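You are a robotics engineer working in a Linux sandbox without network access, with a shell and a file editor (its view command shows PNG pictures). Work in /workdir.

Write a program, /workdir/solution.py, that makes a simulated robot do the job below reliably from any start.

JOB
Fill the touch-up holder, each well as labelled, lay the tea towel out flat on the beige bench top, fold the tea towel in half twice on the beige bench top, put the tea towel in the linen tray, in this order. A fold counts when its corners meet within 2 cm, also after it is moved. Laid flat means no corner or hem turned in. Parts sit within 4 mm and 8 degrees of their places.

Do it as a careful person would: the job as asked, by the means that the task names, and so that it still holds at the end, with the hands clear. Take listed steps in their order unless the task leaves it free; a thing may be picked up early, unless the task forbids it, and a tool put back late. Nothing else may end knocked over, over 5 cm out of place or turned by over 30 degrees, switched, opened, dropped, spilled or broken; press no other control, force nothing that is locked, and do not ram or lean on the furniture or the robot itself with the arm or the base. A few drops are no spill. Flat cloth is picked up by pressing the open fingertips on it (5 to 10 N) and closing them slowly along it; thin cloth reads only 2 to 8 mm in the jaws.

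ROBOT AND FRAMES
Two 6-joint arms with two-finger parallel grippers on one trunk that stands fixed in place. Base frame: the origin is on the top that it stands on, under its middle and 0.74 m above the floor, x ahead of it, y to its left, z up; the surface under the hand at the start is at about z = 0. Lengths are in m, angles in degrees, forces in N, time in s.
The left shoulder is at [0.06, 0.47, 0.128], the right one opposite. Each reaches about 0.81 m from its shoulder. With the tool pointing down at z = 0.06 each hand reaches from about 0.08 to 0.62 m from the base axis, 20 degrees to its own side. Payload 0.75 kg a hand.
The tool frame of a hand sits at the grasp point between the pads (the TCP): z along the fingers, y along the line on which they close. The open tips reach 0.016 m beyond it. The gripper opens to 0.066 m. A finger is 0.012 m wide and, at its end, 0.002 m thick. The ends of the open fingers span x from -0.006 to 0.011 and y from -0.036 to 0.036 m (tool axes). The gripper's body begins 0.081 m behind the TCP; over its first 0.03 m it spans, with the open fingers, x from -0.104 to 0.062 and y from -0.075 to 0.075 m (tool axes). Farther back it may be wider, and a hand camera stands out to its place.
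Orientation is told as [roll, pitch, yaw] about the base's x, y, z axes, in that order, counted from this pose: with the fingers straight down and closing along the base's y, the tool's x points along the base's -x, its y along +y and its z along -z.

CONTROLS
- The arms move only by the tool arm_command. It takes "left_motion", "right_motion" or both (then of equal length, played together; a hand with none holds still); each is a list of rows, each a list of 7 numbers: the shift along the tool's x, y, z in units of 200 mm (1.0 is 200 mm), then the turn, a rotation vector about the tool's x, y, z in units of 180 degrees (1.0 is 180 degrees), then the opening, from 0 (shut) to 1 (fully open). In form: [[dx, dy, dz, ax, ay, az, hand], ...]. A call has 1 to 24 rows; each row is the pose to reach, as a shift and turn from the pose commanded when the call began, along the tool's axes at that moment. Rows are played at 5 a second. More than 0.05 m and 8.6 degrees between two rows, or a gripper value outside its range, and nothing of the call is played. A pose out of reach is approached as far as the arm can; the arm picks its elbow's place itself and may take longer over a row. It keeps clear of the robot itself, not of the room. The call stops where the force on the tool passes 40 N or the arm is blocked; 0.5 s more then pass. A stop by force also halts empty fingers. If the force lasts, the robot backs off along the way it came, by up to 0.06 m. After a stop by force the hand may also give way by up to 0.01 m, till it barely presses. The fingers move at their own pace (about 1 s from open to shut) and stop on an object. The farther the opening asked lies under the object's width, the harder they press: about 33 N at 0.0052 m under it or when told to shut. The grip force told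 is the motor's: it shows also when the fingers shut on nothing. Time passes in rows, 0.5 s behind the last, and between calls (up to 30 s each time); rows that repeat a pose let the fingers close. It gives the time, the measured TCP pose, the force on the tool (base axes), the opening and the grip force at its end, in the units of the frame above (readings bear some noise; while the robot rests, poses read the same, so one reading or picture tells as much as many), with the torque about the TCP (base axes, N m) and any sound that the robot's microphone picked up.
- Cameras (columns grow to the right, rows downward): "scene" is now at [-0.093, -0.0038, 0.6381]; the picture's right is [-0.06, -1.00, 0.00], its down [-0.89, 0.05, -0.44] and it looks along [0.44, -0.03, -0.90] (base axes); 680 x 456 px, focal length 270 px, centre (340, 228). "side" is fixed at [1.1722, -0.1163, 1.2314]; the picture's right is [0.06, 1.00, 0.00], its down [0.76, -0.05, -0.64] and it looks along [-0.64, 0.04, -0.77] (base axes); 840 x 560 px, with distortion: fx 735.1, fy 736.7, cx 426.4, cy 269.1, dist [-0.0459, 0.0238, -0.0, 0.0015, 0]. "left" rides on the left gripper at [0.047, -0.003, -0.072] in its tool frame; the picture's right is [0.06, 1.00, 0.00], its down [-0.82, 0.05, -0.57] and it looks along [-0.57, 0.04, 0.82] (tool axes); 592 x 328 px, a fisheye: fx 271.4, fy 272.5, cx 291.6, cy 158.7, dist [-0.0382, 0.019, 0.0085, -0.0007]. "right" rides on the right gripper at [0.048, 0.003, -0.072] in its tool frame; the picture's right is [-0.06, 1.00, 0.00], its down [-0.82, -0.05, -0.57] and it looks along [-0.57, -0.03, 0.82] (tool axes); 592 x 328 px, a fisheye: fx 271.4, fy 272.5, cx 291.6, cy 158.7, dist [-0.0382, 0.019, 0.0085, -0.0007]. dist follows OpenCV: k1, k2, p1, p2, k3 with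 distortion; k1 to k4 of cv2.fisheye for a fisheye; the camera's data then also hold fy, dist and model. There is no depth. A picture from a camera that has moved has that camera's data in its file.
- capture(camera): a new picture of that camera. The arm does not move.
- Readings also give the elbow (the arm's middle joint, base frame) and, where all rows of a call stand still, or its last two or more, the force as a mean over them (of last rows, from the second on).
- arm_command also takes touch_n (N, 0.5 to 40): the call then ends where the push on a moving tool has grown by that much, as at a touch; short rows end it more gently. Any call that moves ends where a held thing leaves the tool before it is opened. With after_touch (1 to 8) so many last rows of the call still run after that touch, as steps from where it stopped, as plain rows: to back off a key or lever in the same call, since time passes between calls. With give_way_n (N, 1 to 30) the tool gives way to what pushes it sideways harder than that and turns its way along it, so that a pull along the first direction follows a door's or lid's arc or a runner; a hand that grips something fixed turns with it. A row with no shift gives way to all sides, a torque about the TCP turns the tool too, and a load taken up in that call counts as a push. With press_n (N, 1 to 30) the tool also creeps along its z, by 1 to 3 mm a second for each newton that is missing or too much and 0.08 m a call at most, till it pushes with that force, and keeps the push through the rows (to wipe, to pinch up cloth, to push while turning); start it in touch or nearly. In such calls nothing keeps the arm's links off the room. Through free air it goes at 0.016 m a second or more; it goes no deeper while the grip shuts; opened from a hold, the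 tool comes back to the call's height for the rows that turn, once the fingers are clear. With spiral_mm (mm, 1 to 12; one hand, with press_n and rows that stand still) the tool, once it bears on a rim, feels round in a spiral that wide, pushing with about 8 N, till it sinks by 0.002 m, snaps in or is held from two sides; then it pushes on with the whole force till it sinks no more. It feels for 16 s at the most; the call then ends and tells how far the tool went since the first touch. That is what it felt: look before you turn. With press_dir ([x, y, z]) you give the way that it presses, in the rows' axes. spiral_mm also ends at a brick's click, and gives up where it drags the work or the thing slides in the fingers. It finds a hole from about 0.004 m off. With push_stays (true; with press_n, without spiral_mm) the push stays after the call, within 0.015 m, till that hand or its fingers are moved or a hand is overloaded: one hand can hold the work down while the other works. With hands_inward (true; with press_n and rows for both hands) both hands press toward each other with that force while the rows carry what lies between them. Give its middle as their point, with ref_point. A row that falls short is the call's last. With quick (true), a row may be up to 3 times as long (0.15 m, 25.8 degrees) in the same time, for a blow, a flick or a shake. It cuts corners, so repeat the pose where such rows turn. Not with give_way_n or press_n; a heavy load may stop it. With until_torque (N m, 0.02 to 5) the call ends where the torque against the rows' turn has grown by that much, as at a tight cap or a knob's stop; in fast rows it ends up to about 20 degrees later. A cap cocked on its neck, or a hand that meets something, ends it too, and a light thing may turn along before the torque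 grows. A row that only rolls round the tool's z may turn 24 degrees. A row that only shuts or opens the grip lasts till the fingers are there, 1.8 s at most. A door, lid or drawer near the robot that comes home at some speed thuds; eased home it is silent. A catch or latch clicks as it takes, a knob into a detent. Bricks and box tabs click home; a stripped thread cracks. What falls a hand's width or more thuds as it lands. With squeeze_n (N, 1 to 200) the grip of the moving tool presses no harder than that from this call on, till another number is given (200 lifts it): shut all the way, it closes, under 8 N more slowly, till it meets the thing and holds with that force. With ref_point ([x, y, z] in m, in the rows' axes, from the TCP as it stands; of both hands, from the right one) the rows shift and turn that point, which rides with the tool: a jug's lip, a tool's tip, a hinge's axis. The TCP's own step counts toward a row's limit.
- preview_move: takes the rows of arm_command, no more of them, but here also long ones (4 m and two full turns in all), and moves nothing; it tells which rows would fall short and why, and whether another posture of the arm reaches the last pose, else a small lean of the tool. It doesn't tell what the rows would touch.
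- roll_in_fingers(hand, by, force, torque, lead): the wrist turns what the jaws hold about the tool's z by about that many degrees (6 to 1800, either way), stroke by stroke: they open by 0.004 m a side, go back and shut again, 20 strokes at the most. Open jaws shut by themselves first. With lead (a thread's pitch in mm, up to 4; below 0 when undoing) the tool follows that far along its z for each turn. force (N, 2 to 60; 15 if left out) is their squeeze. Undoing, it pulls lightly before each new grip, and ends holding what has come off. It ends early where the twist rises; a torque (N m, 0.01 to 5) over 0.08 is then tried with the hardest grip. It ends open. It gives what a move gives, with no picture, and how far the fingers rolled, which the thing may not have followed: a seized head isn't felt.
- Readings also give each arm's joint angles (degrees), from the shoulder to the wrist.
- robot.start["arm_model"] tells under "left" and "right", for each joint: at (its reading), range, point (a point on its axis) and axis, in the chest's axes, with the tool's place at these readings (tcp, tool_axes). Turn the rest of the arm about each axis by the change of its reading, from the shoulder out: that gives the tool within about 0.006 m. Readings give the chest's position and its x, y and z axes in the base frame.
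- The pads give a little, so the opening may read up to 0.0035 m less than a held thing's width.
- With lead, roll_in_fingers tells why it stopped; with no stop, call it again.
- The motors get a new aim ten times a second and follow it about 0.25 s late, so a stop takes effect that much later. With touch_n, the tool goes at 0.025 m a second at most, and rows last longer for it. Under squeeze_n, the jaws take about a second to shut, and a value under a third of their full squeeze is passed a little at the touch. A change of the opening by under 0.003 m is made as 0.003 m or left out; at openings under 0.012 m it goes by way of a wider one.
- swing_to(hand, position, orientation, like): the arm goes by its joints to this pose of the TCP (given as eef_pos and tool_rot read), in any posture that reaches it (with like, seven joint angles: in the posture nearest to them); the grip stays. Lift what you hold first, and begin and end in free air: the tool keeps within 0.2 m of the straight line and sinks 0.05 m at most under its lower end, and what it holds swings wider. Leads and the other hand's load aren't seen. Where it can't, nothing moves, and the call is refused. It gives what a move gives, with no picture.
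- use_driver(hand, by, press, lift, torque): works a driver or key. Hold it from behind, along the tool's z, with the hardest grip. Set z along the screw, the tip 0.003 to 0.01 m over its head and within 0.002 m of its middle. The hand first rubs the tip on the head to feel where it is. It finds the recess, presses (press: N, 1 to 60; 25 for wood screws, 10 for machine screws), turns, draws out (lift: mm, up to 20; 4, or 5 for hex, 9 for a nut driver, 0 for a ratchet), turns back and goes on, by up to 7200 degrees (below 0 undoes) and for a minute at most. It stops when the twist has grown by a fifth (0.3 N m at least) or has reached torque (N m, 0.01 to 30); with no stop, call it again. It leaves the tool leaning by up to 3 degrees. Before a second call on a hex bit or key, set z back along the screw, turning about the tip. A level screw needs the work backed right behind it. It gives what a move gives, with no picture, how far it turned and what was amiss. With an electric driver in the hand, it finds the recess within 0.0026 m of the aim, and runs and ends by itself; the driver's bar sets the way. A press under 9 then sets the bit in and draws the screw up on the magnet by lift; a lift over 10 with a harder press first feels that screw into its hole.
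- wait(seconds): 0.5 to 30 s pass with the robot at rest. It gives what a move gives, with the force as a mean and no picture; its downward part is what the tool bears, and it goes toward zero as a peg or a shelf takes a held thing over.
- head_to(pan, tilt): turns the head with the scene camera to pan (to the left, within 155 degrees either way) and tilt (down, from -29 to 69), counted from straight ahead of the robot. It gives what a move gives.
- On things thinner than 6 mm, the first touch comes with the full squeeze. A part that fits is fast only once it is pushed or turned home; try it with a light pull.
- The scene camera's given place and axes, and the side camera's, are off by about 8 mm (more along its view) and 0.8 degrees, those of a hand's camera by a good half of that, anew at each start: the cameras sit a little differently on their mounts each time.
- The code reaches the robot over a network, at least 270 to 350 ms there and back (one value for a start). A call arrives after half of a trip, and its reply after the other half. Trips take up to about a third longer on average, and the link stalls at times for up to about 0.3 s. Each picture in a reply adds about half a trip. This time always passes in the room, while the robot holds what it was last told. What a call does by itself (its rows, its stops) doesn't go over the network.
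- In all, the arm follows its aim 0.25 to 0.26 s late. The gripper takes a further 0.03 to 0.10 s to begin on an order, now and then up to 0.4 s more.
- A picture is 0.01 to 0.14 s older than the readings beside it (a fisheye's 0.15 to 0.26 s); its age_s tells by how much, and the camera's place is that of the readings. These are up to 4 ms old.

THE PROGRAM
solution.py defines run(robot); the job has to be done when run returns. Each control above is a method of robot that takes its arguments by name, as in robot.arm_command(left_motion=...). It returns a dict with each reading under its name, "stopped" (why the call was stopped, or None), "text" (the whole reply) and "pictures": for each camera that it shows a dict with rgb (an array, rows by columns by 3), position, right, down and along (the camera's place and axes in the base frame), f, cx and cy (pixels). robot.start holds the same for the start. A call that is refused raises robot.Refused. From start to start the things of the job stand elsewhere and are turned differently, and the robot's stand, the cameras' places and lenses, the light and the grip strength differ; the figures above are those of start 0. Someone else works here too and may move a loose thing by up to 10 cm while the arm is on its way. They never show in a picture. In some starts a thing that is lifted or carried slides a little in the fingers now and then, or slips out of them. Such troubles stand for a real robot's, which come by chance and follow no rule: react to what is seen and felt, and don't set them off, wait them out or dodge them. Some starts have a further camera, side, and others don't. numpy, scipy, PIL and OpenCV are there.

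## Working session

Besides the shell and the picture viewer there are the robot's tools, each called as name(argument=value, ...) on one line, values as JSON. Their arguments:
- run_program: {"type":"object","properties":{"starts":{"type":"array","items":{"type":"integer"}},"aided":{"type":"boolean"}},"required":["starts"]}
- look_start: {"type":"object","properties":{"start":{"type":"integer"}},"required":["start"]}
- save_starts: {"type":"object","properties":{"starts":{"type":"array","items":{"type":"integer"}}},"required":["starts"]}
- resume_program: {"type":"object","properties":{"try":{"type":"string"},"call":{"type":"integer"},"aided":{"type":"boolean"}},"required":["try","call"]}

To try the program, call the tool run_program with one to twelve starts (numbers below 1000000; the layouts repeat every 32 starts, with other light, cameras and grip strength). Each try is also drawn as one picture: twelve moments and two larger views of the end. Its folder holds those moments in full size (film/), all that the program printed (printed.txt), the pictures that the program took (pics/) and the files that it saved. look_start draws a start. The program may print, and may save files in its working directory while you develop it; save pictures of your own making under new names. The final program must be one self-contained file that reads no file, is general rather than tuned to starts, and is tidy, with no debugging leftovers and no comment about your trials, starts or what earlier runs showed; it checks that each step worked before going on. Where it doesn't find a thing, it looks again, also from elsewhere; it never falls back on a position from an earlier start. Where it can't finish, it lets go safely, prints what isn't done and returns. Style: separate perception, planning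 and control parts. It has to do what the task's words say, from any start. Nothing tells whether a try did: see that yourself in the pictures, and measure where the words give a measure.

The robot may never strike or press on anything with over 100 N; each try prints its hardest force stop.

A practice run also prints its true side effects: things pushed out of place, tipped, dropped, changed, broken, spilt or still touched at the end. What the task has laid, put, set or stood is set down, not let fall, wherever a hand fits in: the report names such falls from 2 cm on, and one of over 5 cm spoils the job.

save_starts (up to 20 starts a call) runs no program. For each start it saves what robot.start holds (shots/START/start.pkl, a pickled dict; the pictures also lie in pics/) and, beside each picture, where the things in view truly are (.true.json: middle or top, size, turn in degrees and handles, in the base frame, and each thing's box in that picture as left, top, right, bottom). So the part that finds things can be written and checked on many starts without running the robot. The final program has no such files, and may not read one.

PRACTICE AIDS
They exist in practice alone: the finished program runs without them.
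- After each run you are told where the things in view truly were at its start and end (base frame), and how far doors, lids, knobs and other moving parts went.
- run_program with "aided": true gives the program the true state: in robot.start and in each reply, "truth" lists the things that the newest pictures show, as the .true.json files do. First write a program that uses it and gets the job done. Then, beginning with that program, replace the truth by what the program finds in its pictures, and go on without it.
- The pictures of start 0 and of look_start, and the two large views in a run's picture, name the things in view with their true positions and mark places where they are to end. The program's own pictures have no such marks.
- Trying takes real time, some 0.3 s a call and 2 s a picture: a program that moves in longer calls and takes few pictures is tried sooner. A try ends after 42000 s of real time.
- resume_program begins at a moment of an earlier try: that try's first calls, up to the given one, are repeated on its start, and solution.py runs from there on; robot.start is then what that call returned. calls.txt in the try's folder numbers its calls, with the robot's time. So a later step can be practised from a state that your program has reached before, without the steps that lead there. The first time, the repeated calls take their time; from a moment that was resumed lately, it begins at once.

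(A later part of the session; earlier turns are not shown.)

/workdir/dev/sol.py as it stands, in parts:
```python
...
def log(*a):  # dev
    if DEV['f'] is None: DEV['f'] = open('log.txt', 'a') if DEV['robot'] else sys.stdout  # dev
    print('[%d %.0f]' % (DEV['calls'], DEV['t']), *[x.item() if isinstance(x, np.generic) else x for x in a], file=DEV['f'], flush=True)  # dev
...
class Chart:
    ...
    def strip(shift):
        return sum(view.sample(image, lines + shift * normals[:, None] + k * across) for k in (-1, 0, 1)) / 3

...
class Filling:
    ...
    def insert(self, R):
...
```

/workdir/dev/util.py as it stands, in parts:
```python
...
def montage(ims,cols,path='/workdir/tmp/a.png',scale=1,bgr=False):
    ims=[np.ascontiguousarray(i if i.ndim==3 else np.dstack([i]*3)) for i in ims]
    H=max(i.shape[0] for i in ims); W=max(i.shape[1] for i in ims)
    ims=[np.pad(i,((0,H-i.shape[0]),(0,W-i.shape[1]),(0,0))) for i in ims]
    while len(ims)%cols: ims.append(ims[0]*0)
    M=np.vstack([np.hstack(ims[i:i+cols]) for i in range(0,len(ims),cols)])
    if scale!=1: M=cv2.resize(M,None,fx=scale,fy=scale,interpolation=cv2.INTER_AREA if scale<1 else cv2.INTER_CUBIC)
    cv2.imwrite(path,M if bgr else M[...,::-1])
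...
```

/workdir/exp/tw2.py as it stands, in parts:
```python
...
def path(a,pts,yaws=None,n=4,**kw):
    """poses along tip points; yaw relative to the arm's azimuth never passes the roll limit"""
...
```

run_program(starts=[61,62,63,64,65,66,67,68,69,70,71,72], aided=true)

```text
start 61: the program ran to its end; ended at 1786 s after 996 calls; force stops 0; side effects: none; picture: runs/098_start61/film.png
truly, at the start (base frame, m): cleaner bottle middle [0.008, 0.23, 0.053], turned -32.0 degrees; swab tube middle [0.295, 0.169, 0.043], turned -34.0 degrees; cavity paint pot middle [0.071, 0.063, 0.03], turned 39.0 degrees; primer pot middle [0.18, 0.156, 0.03], turned -62.0 degrees; thinner bottle middle [0.339, 0.274, 0.04], turned -129.0 degrees; polish jar middle [0.296, 0.049, 0.028], turned 155.0 degrees; grease pot middle [-0.005, 0.314, 0.028], turned 146.0 degrees; brush tube middle [0.392, 0.102, 0.043], turned 12.0 degrees; sanding paste pot middle [0.088, 0.29, 0.028], turned 34.0 degrees; tea towel middle [0.379, -0.087, 0.025], its own corners [[0.38, -0.131, 0.005], [0.275, -0.16, 0.021], [0.404, -0.039, 0.001], [0.503, -0.124, 0.002]], 21% lying open; beige bench top top [0.26, -0.07, 0.0], turned 90.0 degrees; tray top [0.41, -0.465, 0.004], turned 90.0 degrees; touch-up holder middle [0.475, 0.27, 0.016], turned 90.0 degrees
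truly, at the end (base frame, m): cleaner bottle middle [0.409, 0.209, 0.059], turned 25.0 degrees; swab tube middle [0.409, 0.27, 0.049], turned -11.0 degrees; cavity paint pot middle [0.41, 0.329, 0.036], turned -4.0 degrees; primer pot middle [0.469, 0.21, 0.036], turned -25.0 degrees; thinner bottle middle [0.47, 0.27, 0.046], turned -140.0 degrees; polish jar middle [0.469, 0.331, 0.034], turned -163.0 degrees; grease pot middle [0.532, 0.21, 0.034], turned -130.0 degrees; brush tube middle [0.531, 0.269, 0.049], turned 37.0 degrees; sanding paste pot middle [0.532, 0.329, 0.034], turned 101.0 degrees; tea towel middle [0.309, -0.038, 0.004], its own corners [[0.515, 0.02, 0.001], [0.498, 0.031, 0.006], [0.109, 0.012, 0.003], [0.106, 0.011, 0.001]], 47% lying open; beige bench top top [0.26, -0.07, 0.0], turned 90.0 degrees; tray top [0.41, -0.465, 0.004], turned 90.0 degrees; touch-up holder middle [0.475, 0.27, 0.016], turned 90.0 degrees; linen tray middle [0.41, -0.465, 0.015], turned 90.0 degrees

start 62: the program ran to its end; ended at 1788 s after 1004 calls; force stops 0; side effects: none; picture: runs/098_start62/film.png
truly, at the start (base frame, m): cleaner bottle middle [0.256, 0.454, 0.053], turned -71.0 degrees; swab tube middle [0.173, 0.164, 0.043], turned -42.0 degrees; cavity paint pot middle [0.222, 0.258, 0.03], turned -113.0 degrees; primer pot middle [0.255, 0.317, 0.03], turned -101.0 degrees; thinner bottle middle [0.126, 0.341, 0.04], turned 171.0 degrees; polish jar middle [0.314, 0.055, 0.028], turned -69.0 degrees; grease pot middle [0.109, 0.264, 0.028], turned -31.0 degrees; brush tube middle [0.226, 0.032, 0.043], turned 173.0 degrees; sanding paste pot middle [0.21, 0.097, 0.028], turned -26.0 degrees; tea towel middle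 [0.44, -0.073, 0.023], its own corners [[0.45, -0.103, 0.001], [0.369, -0.189, 0.012], [0.459, 0.017, 0.009], [0.555, -0.062, 0.001]], 22% lying open; beige bench top top [0.26, -0.07, 0.0], turned 90.0 degrees; tray top [0.41, -0.465, 0.004], turned 90.0 degrees; linen tray middle [0.41, -0.465, 0.015], turned 90.0 degrees; touch-up holder middle [0.475, 0.27, 0.016], turned 90.0 degrees
truly, at the end (base frame, m): cleaner bottle middle [0.409, 0.211, 0.059], turned -112.0 degrees; swab tube middle [0.409, 0.27, 0.049], turned 1.0 degrees; cavity paint pot middle [0.409, 0.329, 0.036], turned -81.0 degrees; primer pot middle [0.469, 0.21, 0.036], turned -65.0 degrees; thinner bottle middle [0.471, 0.269, 0.046], turned -170.0 degrees; polish jar middle [0.471, 0.329, 0.034], turned -31.0 degrees; grease pot middle [0.532, 0.21, 0.034], turned 19.0 degrees; brush tube middle [0.531, 0.271, 0.049], turned -146.0 degrees; sanding paste pot middle [0.53, 0.33, 0.034], turned 39.0 degrees; tea towel middle [0.29, -0.033, 0.003], its own corners [[0.487, 0.024, 0.003], [0.49, 0.022, 0.002], [0.106, 0.059, 0.001], [0.104, 0.06, 0.002]], 47% lying open; beige bench top top [0.26, -0.07, 0.0], turned 90.0 degrees; tray top [0.41, -0.465, 0.004], turned 90.0 degrees; touch-up holder middle [0.475, 0.27, 0.016], turned 90.0 degrees; linen tray middle [0.41, -0.465, 0.015], turned 90.0 degrees

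start 63: the program ran to its end; ended at 530 s after 284 calls; force stops 0; side effects: none; picture: runs/098_start63/film.png
truly, at the start (base frame, m): cleaner bottle middle [0.31, 0.466, 0.053], turned 151.0 degrees; swab tube middle [0.438, 0.113, 0.043], turned 74.0 degrees; cavity paint pot middle [0.209, 0.278, 0.03], turned 30.0 degrees; primer pot middle [0.216, 0.346, 0.03], turned -14.0 degrees; thinner bottle middle [0.252, 0.19, 0.04], turned 124.0 degrees; polish jar middle [0.203, 0.055, 0.028], turned 97.0 degrees; grease pot middle [0.061, 0.097, 0.028], turned -3.0 degrees; brush tube middle [0.305, 0.161, 0.043], turned -55.0 degrees; sanding paste pot middle [0.291, 0.251, 0.028], turned 26.0 degrees; tea towel middle [0.405, -0.064, 0.023], its own corners [[0.376, -0.088, 0.001], [0.318, -0.17, 0.013], [0.414, 0.009, 0.001], [0.475, -0.085, 0.014]], 22% lying open; beige bench top top [0.26, -0.07, 0.0], turned 90.0 degrees; tray top [0.41, -0.465, 0.004], turned 90.0 degrees; touch-up holder middle [0.475, 0.27, 0.016], turned 90.0 degrees
truly, at the end (base frame, m): cleaner bottle middle [0.408, 0.21, 0.059], turned 114.0 degrees; swab tube middle [0.474, 0.124, 0.014], turned 106.0 degrees; cavity paint pot middle [0.408, 0.33, 0.036], turned 61.0 degrees; primer pot middle [0.47, 0.211, 0.036], turned 2.0 degrees; thinner bottle middle [0.469, 0.27, 0.046], turned 135.0 degrees; polish jar middle [0.47, 0.33, 0.034], turned 149.0 degrees; grease pot middle [0.532, 0.21, 0.034], turned 135.0 degrees; brush tube middle [0.531, 0.269, 0.049], turned -26.0 degrees; sanding paste pot middle [0.532, 0.33, 0.034], turned 84.0 degrees; tea towel middle [0.405, -0.064, 0.023], its own corners [[0.376, -0.088, 0.001], [0.318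, -0.17, 0.013], [0.414, 0.009, 0.001], [0.475, -0.085, 0.014]], 22% lying open; beige bench top top [0.26, -0.07, 0.0], turned 90.0 degrees; tray top [0.41, -0.465, 0.004], turned 90.0 degrees; linen tray middle [0.41, -0.465, 0.015], turned 90.0 degrees; touch-up holder middle [0.475, 0.27, 0.016], turned 90.0 degrees; steel parts dish middle [0.12, 0.76, 0.191], turned 90.0 degrees
Stopped, as a container was not found or could not be set in its well. Not done: setting the swab tube in its well, laying the towel flat and folding it, folding the towel again, putting the towel in the tray.

start 64: the program ran to its end; ended at 1778 s after 1042 calls; force stops 0; side effects: none; picture: runs/098_start64/film.png
truly, at the start (base frame, m): cleaner bottle middle [0.035, 0.133, 0.053], turned -175.0 degrees; swab tube middle [0.122, 0.154, 0.043], turned -133.0 degrees; cavity paint pot middle [0.221, 0.215, 0.03], turned 92.0 degrees; primer pot middle [0.304, 0.379, 0.03], turned -76.0 degrees; thinner bottle middle [0.389, 0.181, 0.04], turned 47.0 degrees; polish jar middle [0.18, 0.385, 0.028], turned 116.0 degrees; grease pot middle [0.268, 0.462, 0.028], turned -78.0 degrees; brush tube middle [0.024, 0.278, 0.043], turned 170.0 degrees; sanding paste pot middle [0.326, 0.313, 0.028], turned -26.0 degrees; tea towel middle [0.434, -0.061, 0.021], its own corners [[0.446, -0.108, 0.002], [0.314, -0.132, 0.01], [0.495, 0.01, 0.03], [0.559, -0.116, 0.001]], 22% lying open; beige bench top top [0.26, -0.02, 0.0], turned 90.0 degrees; tray top [0.41, -0.415, 0.004], turned 90.0 degrees; touch-up holder middle [0.475, 0.32, 0.016], turned 90.0 degrees; linen tray middle [0.41, -0.415, 0.015], turned 90.0 degrees
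truly, at the end (base frame, m): cleaner bottle middle [0.408, 0.259, 0.059], turned -161.0 degrees; swab tube middle [0.408, 0.321, 0.049], turned -78.0 degrees; cavity paint pot middle [0.409, 0.381, 0.036], turned 135.0 degrees; primer pot middle [0.469, 0.26, 0.036], turned -82.0 degrees; thinner bottle middle [0.471, 0.319, 0.046], turned 37.0 degrees; polish jar middle [0.471, 0.381, 0.034], turned 140.0 degrees; grease pot middle [0.532, 0.26, 0.034], turned -99.0 degrees; brush tube middle [0.531, 0.32, 0.049], turned -106.0 degrees; sanding paste pot middle [0.53, 0.38, 0.034], turned -5.0 degrees; tea towel middle [0.3, -0.021, 0.003], its own corners [[0.514, 0.02, 0.006], [0.516, 0.021, 0.001], [0.094, 0.05, 0.001], [0.098, 0.05, 0.005]], 48% lying open; beige bench top top [0.26, -0.02, 0.0], turned 90.0 degrees; tray top [0.41, -0.415, 0.004], turned 90.0 degrees; linen tray middle [0.41, -0.415, 0.015], turned 90.0 degrees; touch-up holder middle [0.475, 0.32, 0.016], turned 90.0 degrees

start 65: the program ran to its end; ended at 1437 s after 778 calls; force stops 0; side effects: none; picture: runs/098_start65/film.png
truly, at the start (base frame, m): cleaner bottle middle [0.158, 0.025, 0.053], turned -20.0 degrees; swab tube middle [0.302, 0.436, 0.043], turned -116.0 degrees; cavity paint pot middle [0.19, 0.243, 0.03], turned -140.0 degrees; primer pot middle [0.377, 0.396, 0.03], turned -157.0 degrees; thinner bottle middle [0.1, 0.2, 0.04], turned -73.0 degrees; polish jar middle [0.222, 0.158, 0.028], turned 37.0 degrees; grease pot middle [0.351, 0.324, 0.028], turned 8.0 degrees; brush tube middle [0.161, 0.152, 0.043], turned -79.0 degrees; sanding paste pot middle [0.178, 0.322, 0.028], turned -154.0 degrees; tea towel middle [0.381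, -0.07, 0.023], its own corners [[0.383, -0.117, 0.001], [0.267, -0.142, 0.011], [0.434, -0.037, 0.022], [0.501, -0.119, 0.001]], 22% lying open; beige bench top top [0.26, -0.07, 0.0], turned 90.0 degrees; tray top [0.41, -0.465, 0.004], turned 90.0 degrees; touch-up holder middle [0.475, 0.27, 0.016], turned 90.0 degrees
truly, at the end (base frame, m): cleaner bottle middle [0.41, 0.209, 0.059], turned 11.0 degrees; swab tube middle [0.408, 0.271, 0.049], turned -137.0 degrees; cavity paint pot middle [0.408, 0.331, 0.036], turned -102.0 degrees; primer pot middle [0.469, 0.211, 0.036], turned -156.0 degrees; thinner bottle middle [0.471, 0.269, 0.046], turned -37.0 degrees; polish jar middle [0.471, 0.329, 0.034], turned 51.0 degrees; grease pot middle [0.531, 0.209, 0.034], turned 28.0 degrees; brush tube middle [0.532, 0.269, 0.049], turned -30.0 degrees; sanding paste pot middle [0.532, 0.33, 0.034], turned -119.0 degrees; tea towel middle [0.434, -0.07, 0.007], its own corners [[0.543, -0.284, 0.001], [0.255, -0.245, 0.001], [0.439, 0.139, 0.003], [0.514, 0.12, 0.008]], 70% lying open; beige bench top top [0.26, -0.07, 0.0], turned 90.0 degrees; tray top [0.41, -0.465, 0.004], turned 90.0 degrees; linen tray middle [0.41, -0.465, 0.015], turned 90.0 degrees; touch-up holder middle [0.475, 0.27, 0.016], turned 90.0 degrees
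Stopped, as cap. Not done: laying the towel flat and folding it, folding the towel again, putting the towel in the tray.

start 66: the program ran to its end; ended at 1763 s after 991 calls; force stops 0; side effects: none; picture: runs/098_start66/film.png
truly, at the start (base frame, m): cleaner bottle middle [0.193, 0.06, 0.053], turned -90.0 degrees; swab tube middle [0.182, 0.135, 0.043], turned -122.0 degrees; cavity paint pot middle [0.179, 0.342, 0.03], turned 178.0 degrees; primer pot middle [0.212, 0.27, 0.03], turned -30.0 degrees; thinner bottle middle [0.328, 0.12, 0.04], turned 62.0 degrees; polish jar middle [0.098, 0.262, 0.028], turned -127.0 degrees; grease pot middle [0.365, 0.402, 0.028], turned -123.0 degrees; brush tube middle [0.093, 0.329, 0.043], turned 162.0 degrees; sanding paste pot middle [0.027, 0.192, 0.028], turned 155.0 degrees; tea towel middle [0.38, -0.105, 0.023], its own corners [[0.368, -0.131, 0.001], [0.259, -0.165, 0.023], [0.376, -0.051, 0.001], [0.447, -0.143, 0.018]], 22% lying open; beige bench top top [0.26, -0.07, 0.0], turned 90.0 degrees; tray top [0.41, -0.465, 0.004], turned 90.0 degrees; touch-up holder middle [0.475, 0.27, 0.016], turned 90.0 degrees
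truly, at the end (base frame, m): cleaner bottle middle [0.41, 0.21, 0.059], turned -64.0 degrees; swab tube middle [0.408, 0.27, 0.049], turned -82.0 degrees; cavity paint pot middle [0.41, 0.329, 0.036], turned -156.0 degrees; primer pot middle [0.469, 0.211, 0.036], turned -9.0 degrees; thinner bottle middle [0.471, 0.27, 0.046], turned 69.0 degrees; polish jar middle [0.469, 0.33, 0.034], turned -65.0 degrees; grease pot middle [0.532, 0.21, 0.034], turned -140.0 degrees; brush tube middle [0.532, 0.27, 0.049], turned -144.0 degrees; sanding paste pot middle [0.531, 0.329, 0.034], turned -122.0 degrees; tea towel middle [0.304, -0.004, 0.005], its own corners [[0.477, 0.086, 0.001], [0.495, 0.072, 0.001], [0.117, 0.072, 0.001], [0.125, 0.075, 0.005]], 47% lying open; beige bench top top [0.26, -0.07, 0.0], turned 90.0 degrees; tray top [0.41, -0.465, 0.004], turned 90.0 degrees; touch-up holder middle [0.475, 0.27, 0.016], turned 90.0 degrees; linen tray middle [0.41, -0.465, 0.015], turned 90.0 degrees

start 67: the program ran to its end; ended at 1452 s after 732 calls; force stops 0; side effects: none; picture: runs/098_start67/film.png
truly, at the start (base frame, m): cleaner bottle middle [0.02, 0.119, 0.053], turned 103.0 degrees; swab tube middle [0.246, 0.178, 0.043], turned -152.0 degrees; cavity paint pot middle [0.138, 0.194, 0.03], turned 89.0 degrees; primer pot middle [0.128, 0.013, 0.03], turned 33.0 degrees; thinner bottle middle [0.149, 0.367, 0.04], turned -27.0 degrees; polish jar middle [0.267, 0.046, 0.028], turned 110.0 degrees; grease pot middle [0.061, 0.225, 0.028], turned 131.0 degrees; brush tube middle [0.097, 0.32, 0.043], turned -17.0 degrees; sanding paste pot middle [0.368, 0.143, 0.028], turned -160.0 degrees; tea towel middle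 [0.422, -0.061, 0.026], its own corners [[0.414, -0.081, 0.001], [0.311, -0.14, 0.027], [0.391, 0.006, 0.001], [0.54, -0.034, 0.001]], 20% lying open; beige bench top top [0.21, -0.07, 0.0], turned 90.0 degrees; tray top [0.36, -0.465, 0.004], turned 90.0 degrees; touch-up holder middle [0.425, 0.27, 0.016], turned 90.0 degrees; linen tray middle [0.36, -0.465, 0.015], turned 90.0 degrees
truly, at the end (base frame, m): cleaner bottle middle [0.359, 0.21, 0.059], turned 108.0 degrees; swab tube middle [0.36, 0.269, 0.049], turned -130.0 degrees; cavity paint pot middle [0.358, 0.329, 0.036], turned 138.0 degrees; primer pot middle [0.419, 0.21, 0.036], turned 78.0 degrees; thinner bottle middle [0.42, 0.269, 0.046], turned -108.0 degrees; polish jar middle [0.419, 0.33, 0.034], turned 124.0 degrees; grease pot middle [0.48, 0.211, 0.034], turned -172.0 degrees; brush tube middle [0.482, 0.27, 0.049], turned 32.0 degrees; sanding paste pot middle [0.48, 0.329, 0.034], turned -139.0 degrees; tea towel middle [0.244, -0.065, 0.014], its own corners [[0.415, -0.186, 0.001], [0.142, -0.261, 0.001], [0.283, 0.045, 0.001], [0.166, 0.149, 0.001]], 51% lying open; beige bench top top [0.21, -0.07, 0.0], turned 90.0 degrees; tray top [0.36, -0.465, 0.004], turned 90.0 degrees; linen tray middle [0.36, -0.465, 0.015], turned 90.0 degrees; touch-up holder middle [0.425, 0.27, 0.016], turned 90.0 degrees
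Stopped, as cap. Not done: laying the towel flat and folding it, folding the towel again, putting the towel in the tray.

start 68: the program ran to its end; ended at 1755 s after 962 calls; force stops 0; side effects: none; picture: runs/098_start68/film.png
truly, at the start (base frame, m): cleaner bottle middle [0.008, 0.17, 0.053], turned 158.0 degrees; swab tube middle [0.282, 0.316, 0.043], turned -105.0 degrees; cavity paint pot middle [0.232, 0.186, 0.03], turned 63.0 degrees; primer pot middle [0.127, 0.177, 0.03], turned 26.0 degrees; thinner bottle middle [0.001, 0.243, 0.04], turned -125.0 degrees; polish jar middle [0.157, 0.246, 0.028], turned -24.0 degrees; grease pot middle [0.183, 0.332, 0.028], turned 124.0 degrees; brush tube middle [0.287, 0.401, 0.043], turned -156.0 degrees; sanding paste pot middle [0.252, 0.121, 0.028], turned 142.0 degrees; tea towel middle [0.357, -0.031, 0.021], its own corners [[0.348, -0.075, 0.001], [0.274, -0.137, 0.011], [0.374, 0.03, 0.001], [0.479, -0.057, 0.004]], 25% lying open; beige bench top top [0.21, -0.02, 0.0], turned 90.0 degrees; tray top [0.36, -0.415, 0.004], turned 90.0 degrees; touch-up holder middle [0.425, 0.32, 0.016], turned 90.0 degrees; linen tray middle [0.36, -0.415, 0.015], turned 90.0 degrees
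truly, at the end (base frame, m): cleaner bottle middle [0.358, 0.261, 0.059], turned -147.0 degrees; swab tube middle [0.358, 0.32, 0.049], turned -96.0 degrees; cavity paint pot middle [0.359, 0.379, 0.036], turned 105.0 degrees; primer pot middle [0.419, 0.261, 0.036], turned 73.0 degrees; thinner bottle middle [0.42, 0.319, 0.046], turned -72.0 degrees; polish jar middle [0.419, 0.379, 0.034], turned 30.0 degrees; grease pot middle [0.48, 0.261, 0.034], turned 147.0 degrees; brush tube middle [0.479, 0.32, 0.049], turned -159.0 degrees; sanding paste pot middle [0.479, 0.38, 0.034], turned -169.0 degrees; tea towel middle [0.322, 0.001, 0.003], its own corners [[0.525, 0.076, 0.001], [0.514, 0.082, 0.004], [0.12, 0.039, 0.002], [0.11, 0.035, 0.001]], 48% lying open; beige bench top top [0.21, -0.02, 0.0], turned 90.0 degrees; tray top [0.36, -0.415, 0.004], turned 90.0 degrees; touch-up holder middle [0.425, 0.32, 0.016], turned 90.0 degrees; linen tray middle [0.36, -0.415, 0.015], turned 90.0 degrees

start 69: the program ran to its end; ended at 1783 s after 1014 calls; force stops 0; side effects: none; picture: runs/098_start69/film.png
truly, at the start (base frame, m): cleaner bottle middle [0.265, 0.239, 0.053], turned -168.0 degrees; swab tube middle [0.37, 0.133, 0.043], turned -118.0 degrees; cavity paint pot middle [0.185, 0.39, 0.03], turned -130.0 degrees; primer pot middle [0.161, 0.203, 0.03], turned 80.0 degrees; thinner bottle middle [0.29, 0.44, 0.04], turned 102.0 degrees; polish jar middle [0.396, 0.464, 0.028], turned 33.0 degrees; grease pot middle [0.106, 0.23, 0.028], turned 76.0 degrees; brush tube middle [0.179, -0.008, 0.043], turned 44.0 degrees; sanding paste pot middle [0.322, 0.331, 0.028], turned -79.0 degrees; tea towel middle [0.433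, -0.066, 0.023], its own corners [[0.423, -0.116, 0.001], [0.322, -0.143, 0.014], [0.436, -0.033, 0.001], [0.556, -0.101, 0.005]], 24% lying open; beige bench top top [0.26, -0.07, 0.0], turned 90.0 degrees; tray top [0.41, -0.465, 0.004], turned 90.0 degrees; touch-up holder middle [0.475, 0.27, 0.016], turned 90.0 degrees
truly, at the end (base frame, m): cleaner bottle middle [0.409, 0.211, 0.059], turned -167.0 degrees; swab tube middle [0.407, 0.27, 0.049], turned -101.0 degrees; cavity paint pot middle [0.407, 0.331, 0.036], turned -121.0 degrees; primer pot middle [0.469, 0.211, 0.036], turned 116.0 degrees; thinner bottle middle [0.468, 0.27, 0.046], turned 63.0 degrees; polish jar middle [0.468, 0.332, 0.034], turned 15.0 degrees; grease pot middle [0.531, 0.212, 0.034], turned 85.0 degrees; brush tube middle [0.528, 0.271, 0.049], turned 97.0 degrees; sanding paste pot middle [0.529, 0.33, 0.034], turned -69.0 degrees; tea towel middle [0.29, -0.023, 0.003], its own corners [[0.482, 0.059, 0.002], [0.485, 0.056, 0.001], [0.084, 0.034, 0.001], [0.093, 0.028, 0.005]], 47% lying open; beige bench top top [0.26, -0.07, 0.0], turned 90.0 degrees; tray top [0.41, -0.465, 0.004], turned 90.0 degrees; touch-up holder middle [0.474, 0.271, 0.016], turned 90.0 degrees; linen tray middle [0.41, -0.465, 0.015], turned 90.0 degrees

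start 70: the program ran to its end; ended at 1796 s after 1010 calls; force stops 0; side effects: none; picture: runs/098_start70/film.png
truly, at the start (base frame, m): cleaner bottle middle [0.166, 0.2, 0.053], turned 84.0 degrees; swab tube middle [0.026, 0.322, 0.043], turned -158.0 degrees; cavity paint pot middle [0.213, 0.382, 0.03], turned 27.0 degrees; primer pot middle [0.274, 0.161, 0.03], turned 171.0 degrees; thinner bottle middle [0.231, 0.074, 0.04], turned -110.0 degrees; polish jar middle [0.317, 0.379, 0.028], turned 93.0 degrees; grease pot middle [0.115, 0.053, 0.028], turned 139.0 degrees; brush tube middle [0.086, 0.175, 0.043], turned 164.0 degrees; sanding paste pot middle [0.102, -0.012, 0.028], turned -157.0 degrees; tea towel middle [0.348, -0.09, 0.021], its own corners [[0.335, -0.162, 0.001], [0.218, -0.16, 0.018], [0.372, -0.019, 0.001], [0.457, -0.139, 0.005]], 25% lying open; beige bench top top [0.21, -0.12, 0.0], turned 90.0 degrees; tray top [0.36, -0.515, 0.004], turned 90.0 degrees; touch-up holder middle [0.425, 0.22, 0.016], turned 90.0 degrees; linen tray middle [0.36, -0.515, 0.015], turned 90.0 degrees
truly, at the end (base frame, m): cleaner bottle middle [0.358, 0.161, 0.059], turned 107.0 degrees; swab tube middle [0.358, 0.22, 0.049], turned -96.0 degrees; cavity paint pot middle [0.358, 0.279, 0.036], turned 24.0 degrees; primer pot middle [0.419, 0.161, 0.036], turned -174.0 degrees; thinner bottle middle [0.419, 0.22, 0.046], turned -88.0 degrees; polish jar middle [0.421, 0.28, 0.034], turned 85.0 degrees; grease pot middle [0.48, 0.16, 0.034], turned -175.0 degrees; brush tube middle [0.481, 0.22, 0.049], turned -153.0 degrees; sanding paste pot middle [0.482, 0.279, 0.034], turned -137.0 degrees; tea towel middle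 [0.314, -0.081, 0.004], its own corners [[0.51, -0.013, 0.006], [0.532, -0.036, 0.003], [0.119, -0.013, 0.001], [0.115, -0.014, 0.002]], 47% lying open; beige bench top top [0.21, -0.12, 0.0], turned 90.0 degrees; tray top [0.36, -0.515, 0.004], turned 90.0 degrees; touch-up holder middle [0.425, 0.22, 0.016], turned 90.0 degrees; linen tray middle [0.36, -0.515, 0.015], turned 90.0 degrees

start 71: the program ran to its end; ended at 1869 s after 1064 calls; force stops 0; side effects: none; picture: runs/098_start71/film.png
truly, at the start (base frame, m): cleaner bottle middle [0.293, 0.388, 0.053], turned -68.0 degrees; swab tube middle [0.101, 0.235, 0.043], turned 93.0 degrees; cavity paint pot middle [0.083, 0.155, 0.03], turned -70.0 degrees; primer pot middle [0.203, 0.013, 0.03], turned -70.0 degrees; thinner bottle middle [0.215, 0.396, 0.04], turned -59.0 degrees; polish jar middle [0.25, 0.205, 0.028], turned 74.0 degrees; grease pot middle [0.235, 0.129, 0.028], turned 59.0 degrees; brush tube middle [0.244, 0.271, 0.043], turned 21.0 degrees; sanding paste pot middle [0.325, 0.039, 0.028], turned -9.0 degrees; tea towel middle [0.472, -0.05, 0.021], its own corners [[0.459, -0.111, 0.001], [0.347, -0.127, 0.012], [0.517, 0.038, 0.001], [0.585, -0.092, 0.008]], 26% lying open; beige bench top top [0.26, -0.07, 0.0], turned 90.0 degrees; tray top [0.41, -0.465, 0.004], turned 90.0 degrees; touch-up holder middle [0.475, 0.27, 0.016], turned 90.0 degrees; linen tray middle [0.41, -0.465, 0.015], turned 90.0 degrees
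truly, at the end (base frame, m): cleaner bottle middle [0.408, 0.211, 0.059], turned -95.0 degrees; swab tube middle [0.408, 0.27, 0.049], turned 143.0 degrees; cavity paint pot middle [0.408, 0.33, 0.036], turned -6.0 degrees; primer pot middle [0.471, 0.21, 0.036], turned -30.0 degrees; thinner bottle middle [0.47, 0.269, 0.046], turned -79.0 degrees; polish jar middle [0.471, 0.33, 0.034], turned 108.0 degrees; grease pot middle [0.531, 0.21, 0.034], turned 94.0 degrees; brush tube middle [0.529, 0.27, 0.049], turned 46.0 degrees; sanding paste pot middle [0.53, 0.33, 0.034], turned 34.0 degrees; tea towel middle [0.291, -0.033, 0.004], its own corners [[0.492, 0.024, 0.005], [0.513, -0.005, 0.006], [0.091, 0.048, 0.001], [0.094, 0.044, 0.003]], 48% lying open; beige bench top top [0.26, -0.07, 0.0], turned 90.0 degrees; tray top [0.41, -0.465, 0.004], turned 90.0 degrees; touch-up holder middle [0.475, 0.27, 0.016], turned 90.0 degrees; linen tray middle [0.41, -0.465, 0.015], turned 90.0 degrees

start 72: the program ran to its end; ended at 464 s after 278 calls; force stops 0; side effects: none; picture: runs/098_start72/film.png
truly, at the start (base frame, m): cleaner bottle middle [0.243, 0.323, 0.053], turned -36.0 degrees; swab tube middle [0.128, 0.139, 0.043], turned 99.0 degrees; cavity paint pot middle [0.117, 0.065, 0.03], turned 96.0 degrees; primer pot middle [0.285, 0.392, 0.03], turned -152.0 degrees; thinner bottle middle [0.264, 0.249, 0.04], turned -107.0 degrees; polish jar middle [0.044, 0.3, 0.028], turned -55.0 degrees; grease pot middle [0.206, 0.131, 0.028], turned 176.0 degrees; brush tube middle [0.19, 0.264, 0.043], turned -178.0 degrees; sanding paste pot middle [0.122, 0.195, 0.028], turned 120.0 degrees; tea towel middle [0.323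, -0.058, 0.024], its own corners [[0.309, -0.084, 0.001], [0.191, -0.098, 0.014], [0.359, 0.021, 0.001], [0.413, -0.126, 0.001]], 21% lying open; beige bench top top [0.21, -0.12, 0.0], turned 90.0 degrees; tray top [0.36, -0.515, 0.004], turned 90.0 degrees; touch-up holder middle [0.425, 0.22, 0.016], turned 90.0 degrees; linen tray middle [0.36, -0.515, 0.015], turned 90.0 degrees
truly, at the end (base frame, m): cleaner bottle middle [0.2, 0.268, 0.02], turned -67.0 degrees; swab tube middle [0.358, 0.22, 0.049], turned 136.0 degrees; cavity paint pot middle [0.36, 0.279, 0.036], turned 145.0 degrees; primer pot middle [0.419, 0.16, 0.036], turned 155.0 degrees; thinner bottle middle [0.419, 0.221, 0.046], turned -123.0 degrees; polish jar middle [0.421, 0.281, 0.034], turned 12.0 degrees; grease pot middle [0.48, 0.16, 0.034], turned -165.0 degrees; brush tube middle [0.48, 0.221, 0.049], turned -131.0 degrees; sanding paste pot middle [0.481, 0.28, 0.034], turned 173.0 degrees; tea towel middle [0.323, -0.058, 0.024], its own corners [[0.309, -0.084, 0.001], [0.191, -0.098, 0.014], [0.359, 0.021, 0.001], [0.413, -0.126, 0.001]], 21% lying open; beige bench top top [0.21, -0.12, 0.0], turned 90.0 degrees; tray top [0.36, -0.515, 0.004], turned 90.0 degrees; linen tray middle [0.36, -0.515, 0.015], turned 90.0 degrees; steel parts dish middle [0.07, 0.71, 0.191], turned 90.0 degrees; touch-up holder middle [0.425, 0.22, 0.016], turned 90.0 degrees
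Stopped, as a container was not found or could not be set in its well. Not done: setting the cleaner bottle in its well, laying the towel flat and folding it, folding the towel again, putting the towel in the tray.
```

```bash
cd /workdir && cat > dev/f8.py <<'EOF'
import sys,glob,re,numpy as np
R=[]
for d in sorted(glob.glob('/workdir/runs/%s*'%sys.argv[1])):
    for l in open(d+'/log.txt'):
        if 'CRASH' in l or 'NOPLAN' in l: print(d[-2:],l[:150].strip())
        if 'TRIAL' not in l: continue
        P=eval(re.search(r'(\{.*\})',l).group(1)); n=int(l.split('TRIAL')[1].split()[0]); w=l.split('|')
        g=list(map(float,w[1].split())); nums=lambda k:list(map(float,re.search(k+r' \[(.*?)\]',l).group(1).split()))
        top,low=nums('top'),nums('low'); t=w[2].split()
        R.append(dict(P,s=d.split('start')[1],n=n,L=g[0],R=g[1],ins=int(t[1]),f=int(t[3]),yaw=int(t[5]),lean=int(t[7]),cls=t[8],top=top,low=low,pairs=l.split('pairs')[1].strip()))
if __name__=='__main__':
  for r in sorted(R,key=lambda r:(r['inset'],r['lead'],r['force'],r['ease'])):
    d=r['top']+r['low']
    print('%s.%d %s in%d lead%3d F%2d e%d g%d | L %.1f R %.1f | ins %2d f%2d | %s spread %2d | %s'%(r['s'],r['n'],r['cls'],r['inset'],r['lead'],r['force'],r['ease'],r['gap'],r['L'],r['R'],r['ins'],r['f'],' '.join('%d'%x for x in d),max(d)-min(d),r['pairs']))
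EOF
python3 dev/f8.py 098
```

```text
64.9 A in12 lead-12 F 7 e0 g50 | L 4.1 R 3.7 | ins 17 f 9 | 191 196 194 196 spread  5 | 6 5 was 6 5
68.2 B in12 lead-12 F 7 e0 g50 | L 6.5 R 3.6 | ins 17 f11 | 191 181 192 192 spread 11 | 4 11 was 4 10
69.9 A in12 lead-12 F 7 e0 g54 | L 3.9 R 3.3 | ins 13 f10 | 179 185 184 193 spread 14 | 8 10 was 2 11
70.6 A in12 lead-12 F 7 e0 g54 | L 2.3 R 4.1 | ins 20 f 9 | 172 193 190 195 spread 23 | 23 5 was 23 6
71.3 A in12 lead-12 F 7 e0 g50 | L 2.6 R 4.6 | ins 14 f 9 | 194 192 199 198 spread  7 | 6 8 was 6 8
61.2 B in12 lead-12 F 7 e1 g50 | L 3.5 R 2.6 | ins 14 f10 | 197 192 203 192 spread 11 | 8 2 was 8 3
61.6 B in12 lead-12 F 7 e1 g50 | L 4.2 R 2.9 | ins 19 f 9 | 203 181 204 190 spread 23 | 5 10 was 6 13
61.9 B in12 lead-12 F 7 e1 g50 | L 2.2 R 2.6 | ins 10 f10 | 200 187 216 189 spread 29 | 20 3 was 12 4
62.2 A in12 lead-12 F 7 e1 g54 | L 3.9 R 3.1 | ins 19 f10 | 196 196 198 193 spread  5 | 3 3 was 3 4
64.3 A in12 lead-12 F 7 e1 g54 | L 5.1 R 2.4 | ins 11 f10 | 195 192 201 192 spread  9 | 8 4 was 9 4
66.4 A in12 lead-12 F 7 e1 g50 | L 4.3 R 3.2 | ins 13 f10 | 202 191 200 189 spread 13 | 3 4 was 2 4
66.5 A in12 lead-12 F 7 e1 g54 | L 5.1 R 2.7 | ins 13 f 9 | 200 193 199 192 spread  8 | 2 4 was 2 4
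66.7 A in12 lead-12 F 7 e1 g54 | L 3.8 R 2.4 | ins 12 f10 | 186 175 197 183 spread 22 | 17 10 was 11 4
70.1 A in12 lead-12 F 7 e1 g54 | L 3.2 R 2.9 | ins 12 f10 | 189 192 194 194 spread  5 | 8 5 was 7 6
71.8 A in12 lead-12 F 7 e1 g50 | L 2.3 R 3.4 | ins 13 f11 | 199 193 217 195 spread 24 | 34 4 was 33 3
62.6 A in12 lead-12 F14 e0 g50 | L 3.5 R 4.3 | ins 19 f18 | 190 192 194 189 spread  5 | 5 3 was 4 5
69.2 A in12 lead-12 F14 e0 g50 | L 3.0 R 3.3 | ins 15 f17 | 197 183 199 192 spread 16 | 3 11 was 4 11
62.9 A in12 lead-12 F14 e1 g50 | L 3.9 R 2.7 | ins 18 f18 | 192 196 195 192 spread  4 | 4 4 was 4 4
64.5 A in12 lead-12 F14 e1 g54 | L 3.7 R 3.1 | ins 19 f17 | 197 193 198 194 spread  5 | 4 5 was 5 5
66.3 A in12 lead-12 F14 e1 g54 | L 5.1 R 3.0 | ins 14 f17 | 202 196 201 195 spread  7 | 2 4 was 2 5
68.5 B in12 lead  0 F 7 e0 g54 | L 2.7 R 2.5 | ins 11 f10 | 158 204 168 217 spread 59 | 12 13 was 12 12
70.8 A in12 lead  0 F 7 e0 g50 | L 2.3 R 2.3 | ins 17 f 8 | 185 198 204 196 spread 19 | 25 2 was 21 8
62.5 A in12 lead  0 F 7 e1 g54 | L 3.5 R 2.7 | ins 18 f10 | 195 194 201 189 spread 12 | 6 5 was 5 5
64.2 A in12 lead  0 F 7 e1 g50 | L 2.4 R 3.1 | ins 18 f 9 | 196 189 204 189 spread 15 | 10 4 was 9 5
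61.4 B in12 lead  0 F14 e0 g50 | L 3.1 R 3.7 | ins 18 f17 | 197 180 198 192 spread 18 | 5 15 was 6 18
62.1 A in12 lead  0 F14 e0 g50 | L 4.7 R 3.9 | ins 17 f18 | 193 193 195 191 spread  4 | 3 2 was 4 2
69.5 A in12 lead  0 F14 e0 g50 | L 5.4 R 4.2 | ins 18 f18 | 196 185 198 195 spread 13 | 3 11 was 2 11
71.4 A in12 lead  0 F14 e0 g54 | L 3.7 R 6.0 | ins 15 f18 | 178 192 192 199 spread 21 | 17 8 was 6 8
64.10 A in12 lead  0 F14 e1 g54 | L 3.7 R 3.1 | ins 18 f19 | 197 191 199 193 spread  8 | 4 4 was 4 4
71.7 A in12 lead  0 F14 e1 g54 | L 2.6 R 3.4 | ins 11 f17 | 108 245 150 258 spread 150 | 67 13 was 19 10
64.7 A in12 lead 10 F 7 e1 g50 | L 4.1 R 3.1 | ins 18 f 9 | 198 196 200 197 spread  4 | 4 5 was 4 5
69.4 A in12 lead 10 F 7 e1 g54 | L 4.5 R 3.0 | ins 17 f10 | 199 191 201 200 spread 10 | 3 11 was 3 11
69.6 A in12 lead 10 F 7 e1 g54 | L 4.8 R 3.3 | ins 15 f 9 | 200 190 201 200 spread 11 | 2 11 was 2 11
70.9 A in12 lead 10 F 7 e1 g54 | L 2.3 R 3.1 | ins 16 f 9 | 192 201 215 197 spread 23 | 32 5 was 23 5
71.10 A in12 lead 10 F 7 e1 g54 | L 0.0 R 2.4 | ins 11 f 9 | 187 203 212 206 spread 25 | 36 5 was 36 5
61.7 B in12 lead 10 F14 e0 g50 | L 5.1 R 3.5 | ins 14 f18 | 171 185 195 191 spread 24 | 29 7 was 5 7
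68.4 B in12 lead 10 F14 e1 g54 | L 3.5 R 2.2 | ins 15 f18 | 186 174 196 186 spread 22 | 13 13 was 3 8
70.3 A in12 lead 10 F14 e1 g54 | L 4.9 R 3.4 | ins 19 f18 | 171 197 189 200 spread 29 | 24 5 was 7 5
61.3 B in42 lead-12 F 7 e0 g54 | L 2.6 R 4.4 | ins 43 f10 | 192 173 197 185 spread 24 | 8 18 was 8 2
64.6 A in42 lead-12 F 7 e1 g50 | L 3.7 R 2.7 | ins 48 f10 | 196 200 198 200 spread  4 | 4 5 was 4 6
69.1 A in42 lead-12 F 7 e1 g54 | L 2.7 R 2.4 | ins 42 f11 | 202 175 203 185 spread 28 | 2 10 was 3 10
69.8 A in42 lead-12 F 7 e1 g50 | L 3.0 R 3.0 | ins 45 f 9 | 206 190 207 199 spread 17 | 2 10 was 2 11
70.4 A in42 lead-12 F 7 e1 g50 | L 4.7 R 2.9 | ins 50 f12 | 181 197 197 200 spread 19 | 23 5 was 24 5
71.2 A in42 lead-12 F14 e1 g54 | L 3.6 R 3.4 | ins 48 f18 | 204 195 207 203 spread 12 | 5 8 was 5 8
61.8 B in42 lead  0 F 7 e1 g54 | L 1.8 R 2.2 | ins 47 f 9 | 204 196 213 198 spread 17 | 13 3 was 9 2
68.1 B in42 lead  0 F14 e1 g54 | L 2.9 R 2.5 | ins 44 f17 | 207 183 208 191 spread 25 | 3 9 was 3 5
62.4 A in42 lead 10 F 7 e1 g54 | L 3.1 R 3.5 | ins 51 f10 | 201 203 207 199 spread  8 | 6 5 was 6 4
64.1 A in42 lead 10 F14 e0 g54 | L 3.1 R 3.4 | ins 43 f18 | 191 197 199 200 spread  9 | 14 5 was 5 5
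61.10 B in42 lead 10 F14 e1 g54 | L 2.6 R 2.9 | ins 48 f16 | 186 192 202 195 spread 16 | 20 4 was 18 3
62.7 A in42 lead 10 F14 e1 g54 | L 3.1 R 2.3 | ins 45 f17 | 195 200 199 196 spread  5 | 5 4 was 4 3
66.2 A in42 lead 10 F14 e1 g50 | L 3.8 R 3.2 | ins 46 f18 | 205 197 204 196 spread  9 | 2 4 was 2 4
70.5 A in42 lead 10 F14 e1 g50 | L 2.3 R 2.5 | ins 49 f18 | 182 201 197 205 spread 23 | 24 5 was 23 5
71.5 A in42 lead 10 F14 e1 g50 | L 2.0 R 3.0 | ins 49 f17 | 204 198 216 201 spread 18 | 16 7 was 13 7
62.8 A in60 lead-12 F 7 e0 g50 | L 3.5 R 3.1 | ins 67 f10 | 184 199 186 197 spread 15 | 4 3 was 4 3
66.10 A in60 lead-12 F 7 e1 g50 | L 3.0 R 2.7 | ins 64 f10 | 186 178 199 185 spread 21 | 23 9 was 16 8
68.3 B in60 lead-12 F 7 e1 g50 | L 2.6 R 2.6 | ins 62 f10 | 207 189 206 198 spread 18 | 4 9 was 4 8
71.6 A in60 lead-12 F 7 e1 g54 | L 2.2 R 3.7 | ins 61 f 8 | 206 200 220 208 spread 20 | 19 9 was 13 7
64.4 A in60 lead-12 F14 e0 g50 | L 6.1 R 6.1 | ins 61 f18 | 201 201 205 202 spread  4 | 6 5 was 6 4
71.9 A in60 lead-12 F14 e0 g50 | L 2.2 R 3.6 | ins 62 f11 | 156 234 167 238 spread 82 | 39 5 was 35 4
61.5 B in60 lead-12 F14 e1 g54 | L 3.3 R 3.3 | ins 59 f18 | 205 182 207 191 spread 25 | 6 13 was 5 15
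62.3 A in60 lead-12 F14 e1 g50 | L 2.0 R 3.5 | ins 61 f16 | 204 205 212 202 spread 10 | 10 3 was 3 3
64.11 A in60 lead-12 F14 e1 g50 | L 2.0 R 3.1 | ins 61 f17 | 206 204 208 206 spread  4 | 5 4 was 5 4
69.7 A in60 lead-12 F14 e1 g54 | L 3.6 R 3.0 | ins 61 f17 | 207 197 207 207 spread 10 | 2 11 was 2 11
70.7 A in60 lead-12 F14 e1 g54 | L 2.0 R 2.3 | ins 61 f17 | 197 206 212 210 spread 15 | 22 6 was 22 5
66.1 A in60 lead  0 F 7 e0 g54 | L 4.3 R 4.6 | ins 63 f10 | 209 204 208 202 spread  7 | 8 5 was 9 4
70.2 A in60 lead  0 F14 e0 g50 | L 2.5 R 3.1 | ins 60 f20 | 195 201 200 206 spread 11 | 7 6 was 7 5
64.8 A in60 lead  0 F14 e1 g54 | L 3.7 R 3.4 | ins 63 f17 | 204 204 206 204 spread  2 | 4 5 was 4 5
69.3 A in60 lead  0 F14 e1 g50 | L 3.6 R 3.0 | ins 60 f17 | 209 193 210 202 spread 17 | 2 10 was 2 10
71.1 A in60 lead 10 F 7 e1 g50 | L 3.6 R 3.1 | ins 62 f11 | 205 197 210 203 spread 13 | 5 8 was 5 8
66.6 A in60 lead 10 F14 e0 g50 | L 3.5 R 3.5 | ins 58 f18 | 152 225 156 224 spread 73 | 13 4 was 2 4
61.1 B in60 lead 10 F14 e1 g54 | L 2.6 R 2.2 | ins 60 f16 | 209 181 215 183 spread 34 | 9 3 was 8 4
69.10 A in60 lead 10 F14 e1 g50 | L 3.6 R 3.3 | ins 67 f18 | 207 193 209 202 spread 16 | 4 11 was 4 11
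```

```bash
cd /workdir && cat > dev/z8.py <<'EOF'
import sys,glob,cv2,numpy as np
sys.path.insert(0,'/workdir/dev')
from util import montage
from f8 import R
ims=[]
for r in sorted(R,key=lambda r:(r['s'],r['n'])):
    if not eval(sys.argv[2],dict(r)): continue
    for k in 'g0':
        f=glob.glob('/workdir/runs/%s_start%s/v*_p%d_%s_left.jpg'%(sys.argv[1],r['s'],r['n'],k))[0]
        im=cv2.imread(f)[50:180,220:380].astype(float); im=(255*np.clip(im/np.percentile(im,99),0,1)**0.7).astype(np.uint8); im=cv2.resize(im,None,fx=1.45,fy=1.45,interpolation=cv2.INTER_CUBIC)
        cv2.putText(im,'%s.%d g%d F%d l%d e%d'%(r['s'],r['n'],r['gap'],r['force'],r['lead'],r['ease']) if k=='g' else 'L %.1f'%r['L'],(3,14),0,0.45,(0,0,255),1); ims.append(im)
print(len(ims)); montage(ims[:36],6,bgr=True)
EOF
python3 dev/z8.py 098 "inset==12 and lead==-12 and ease"
```

```text
26
```

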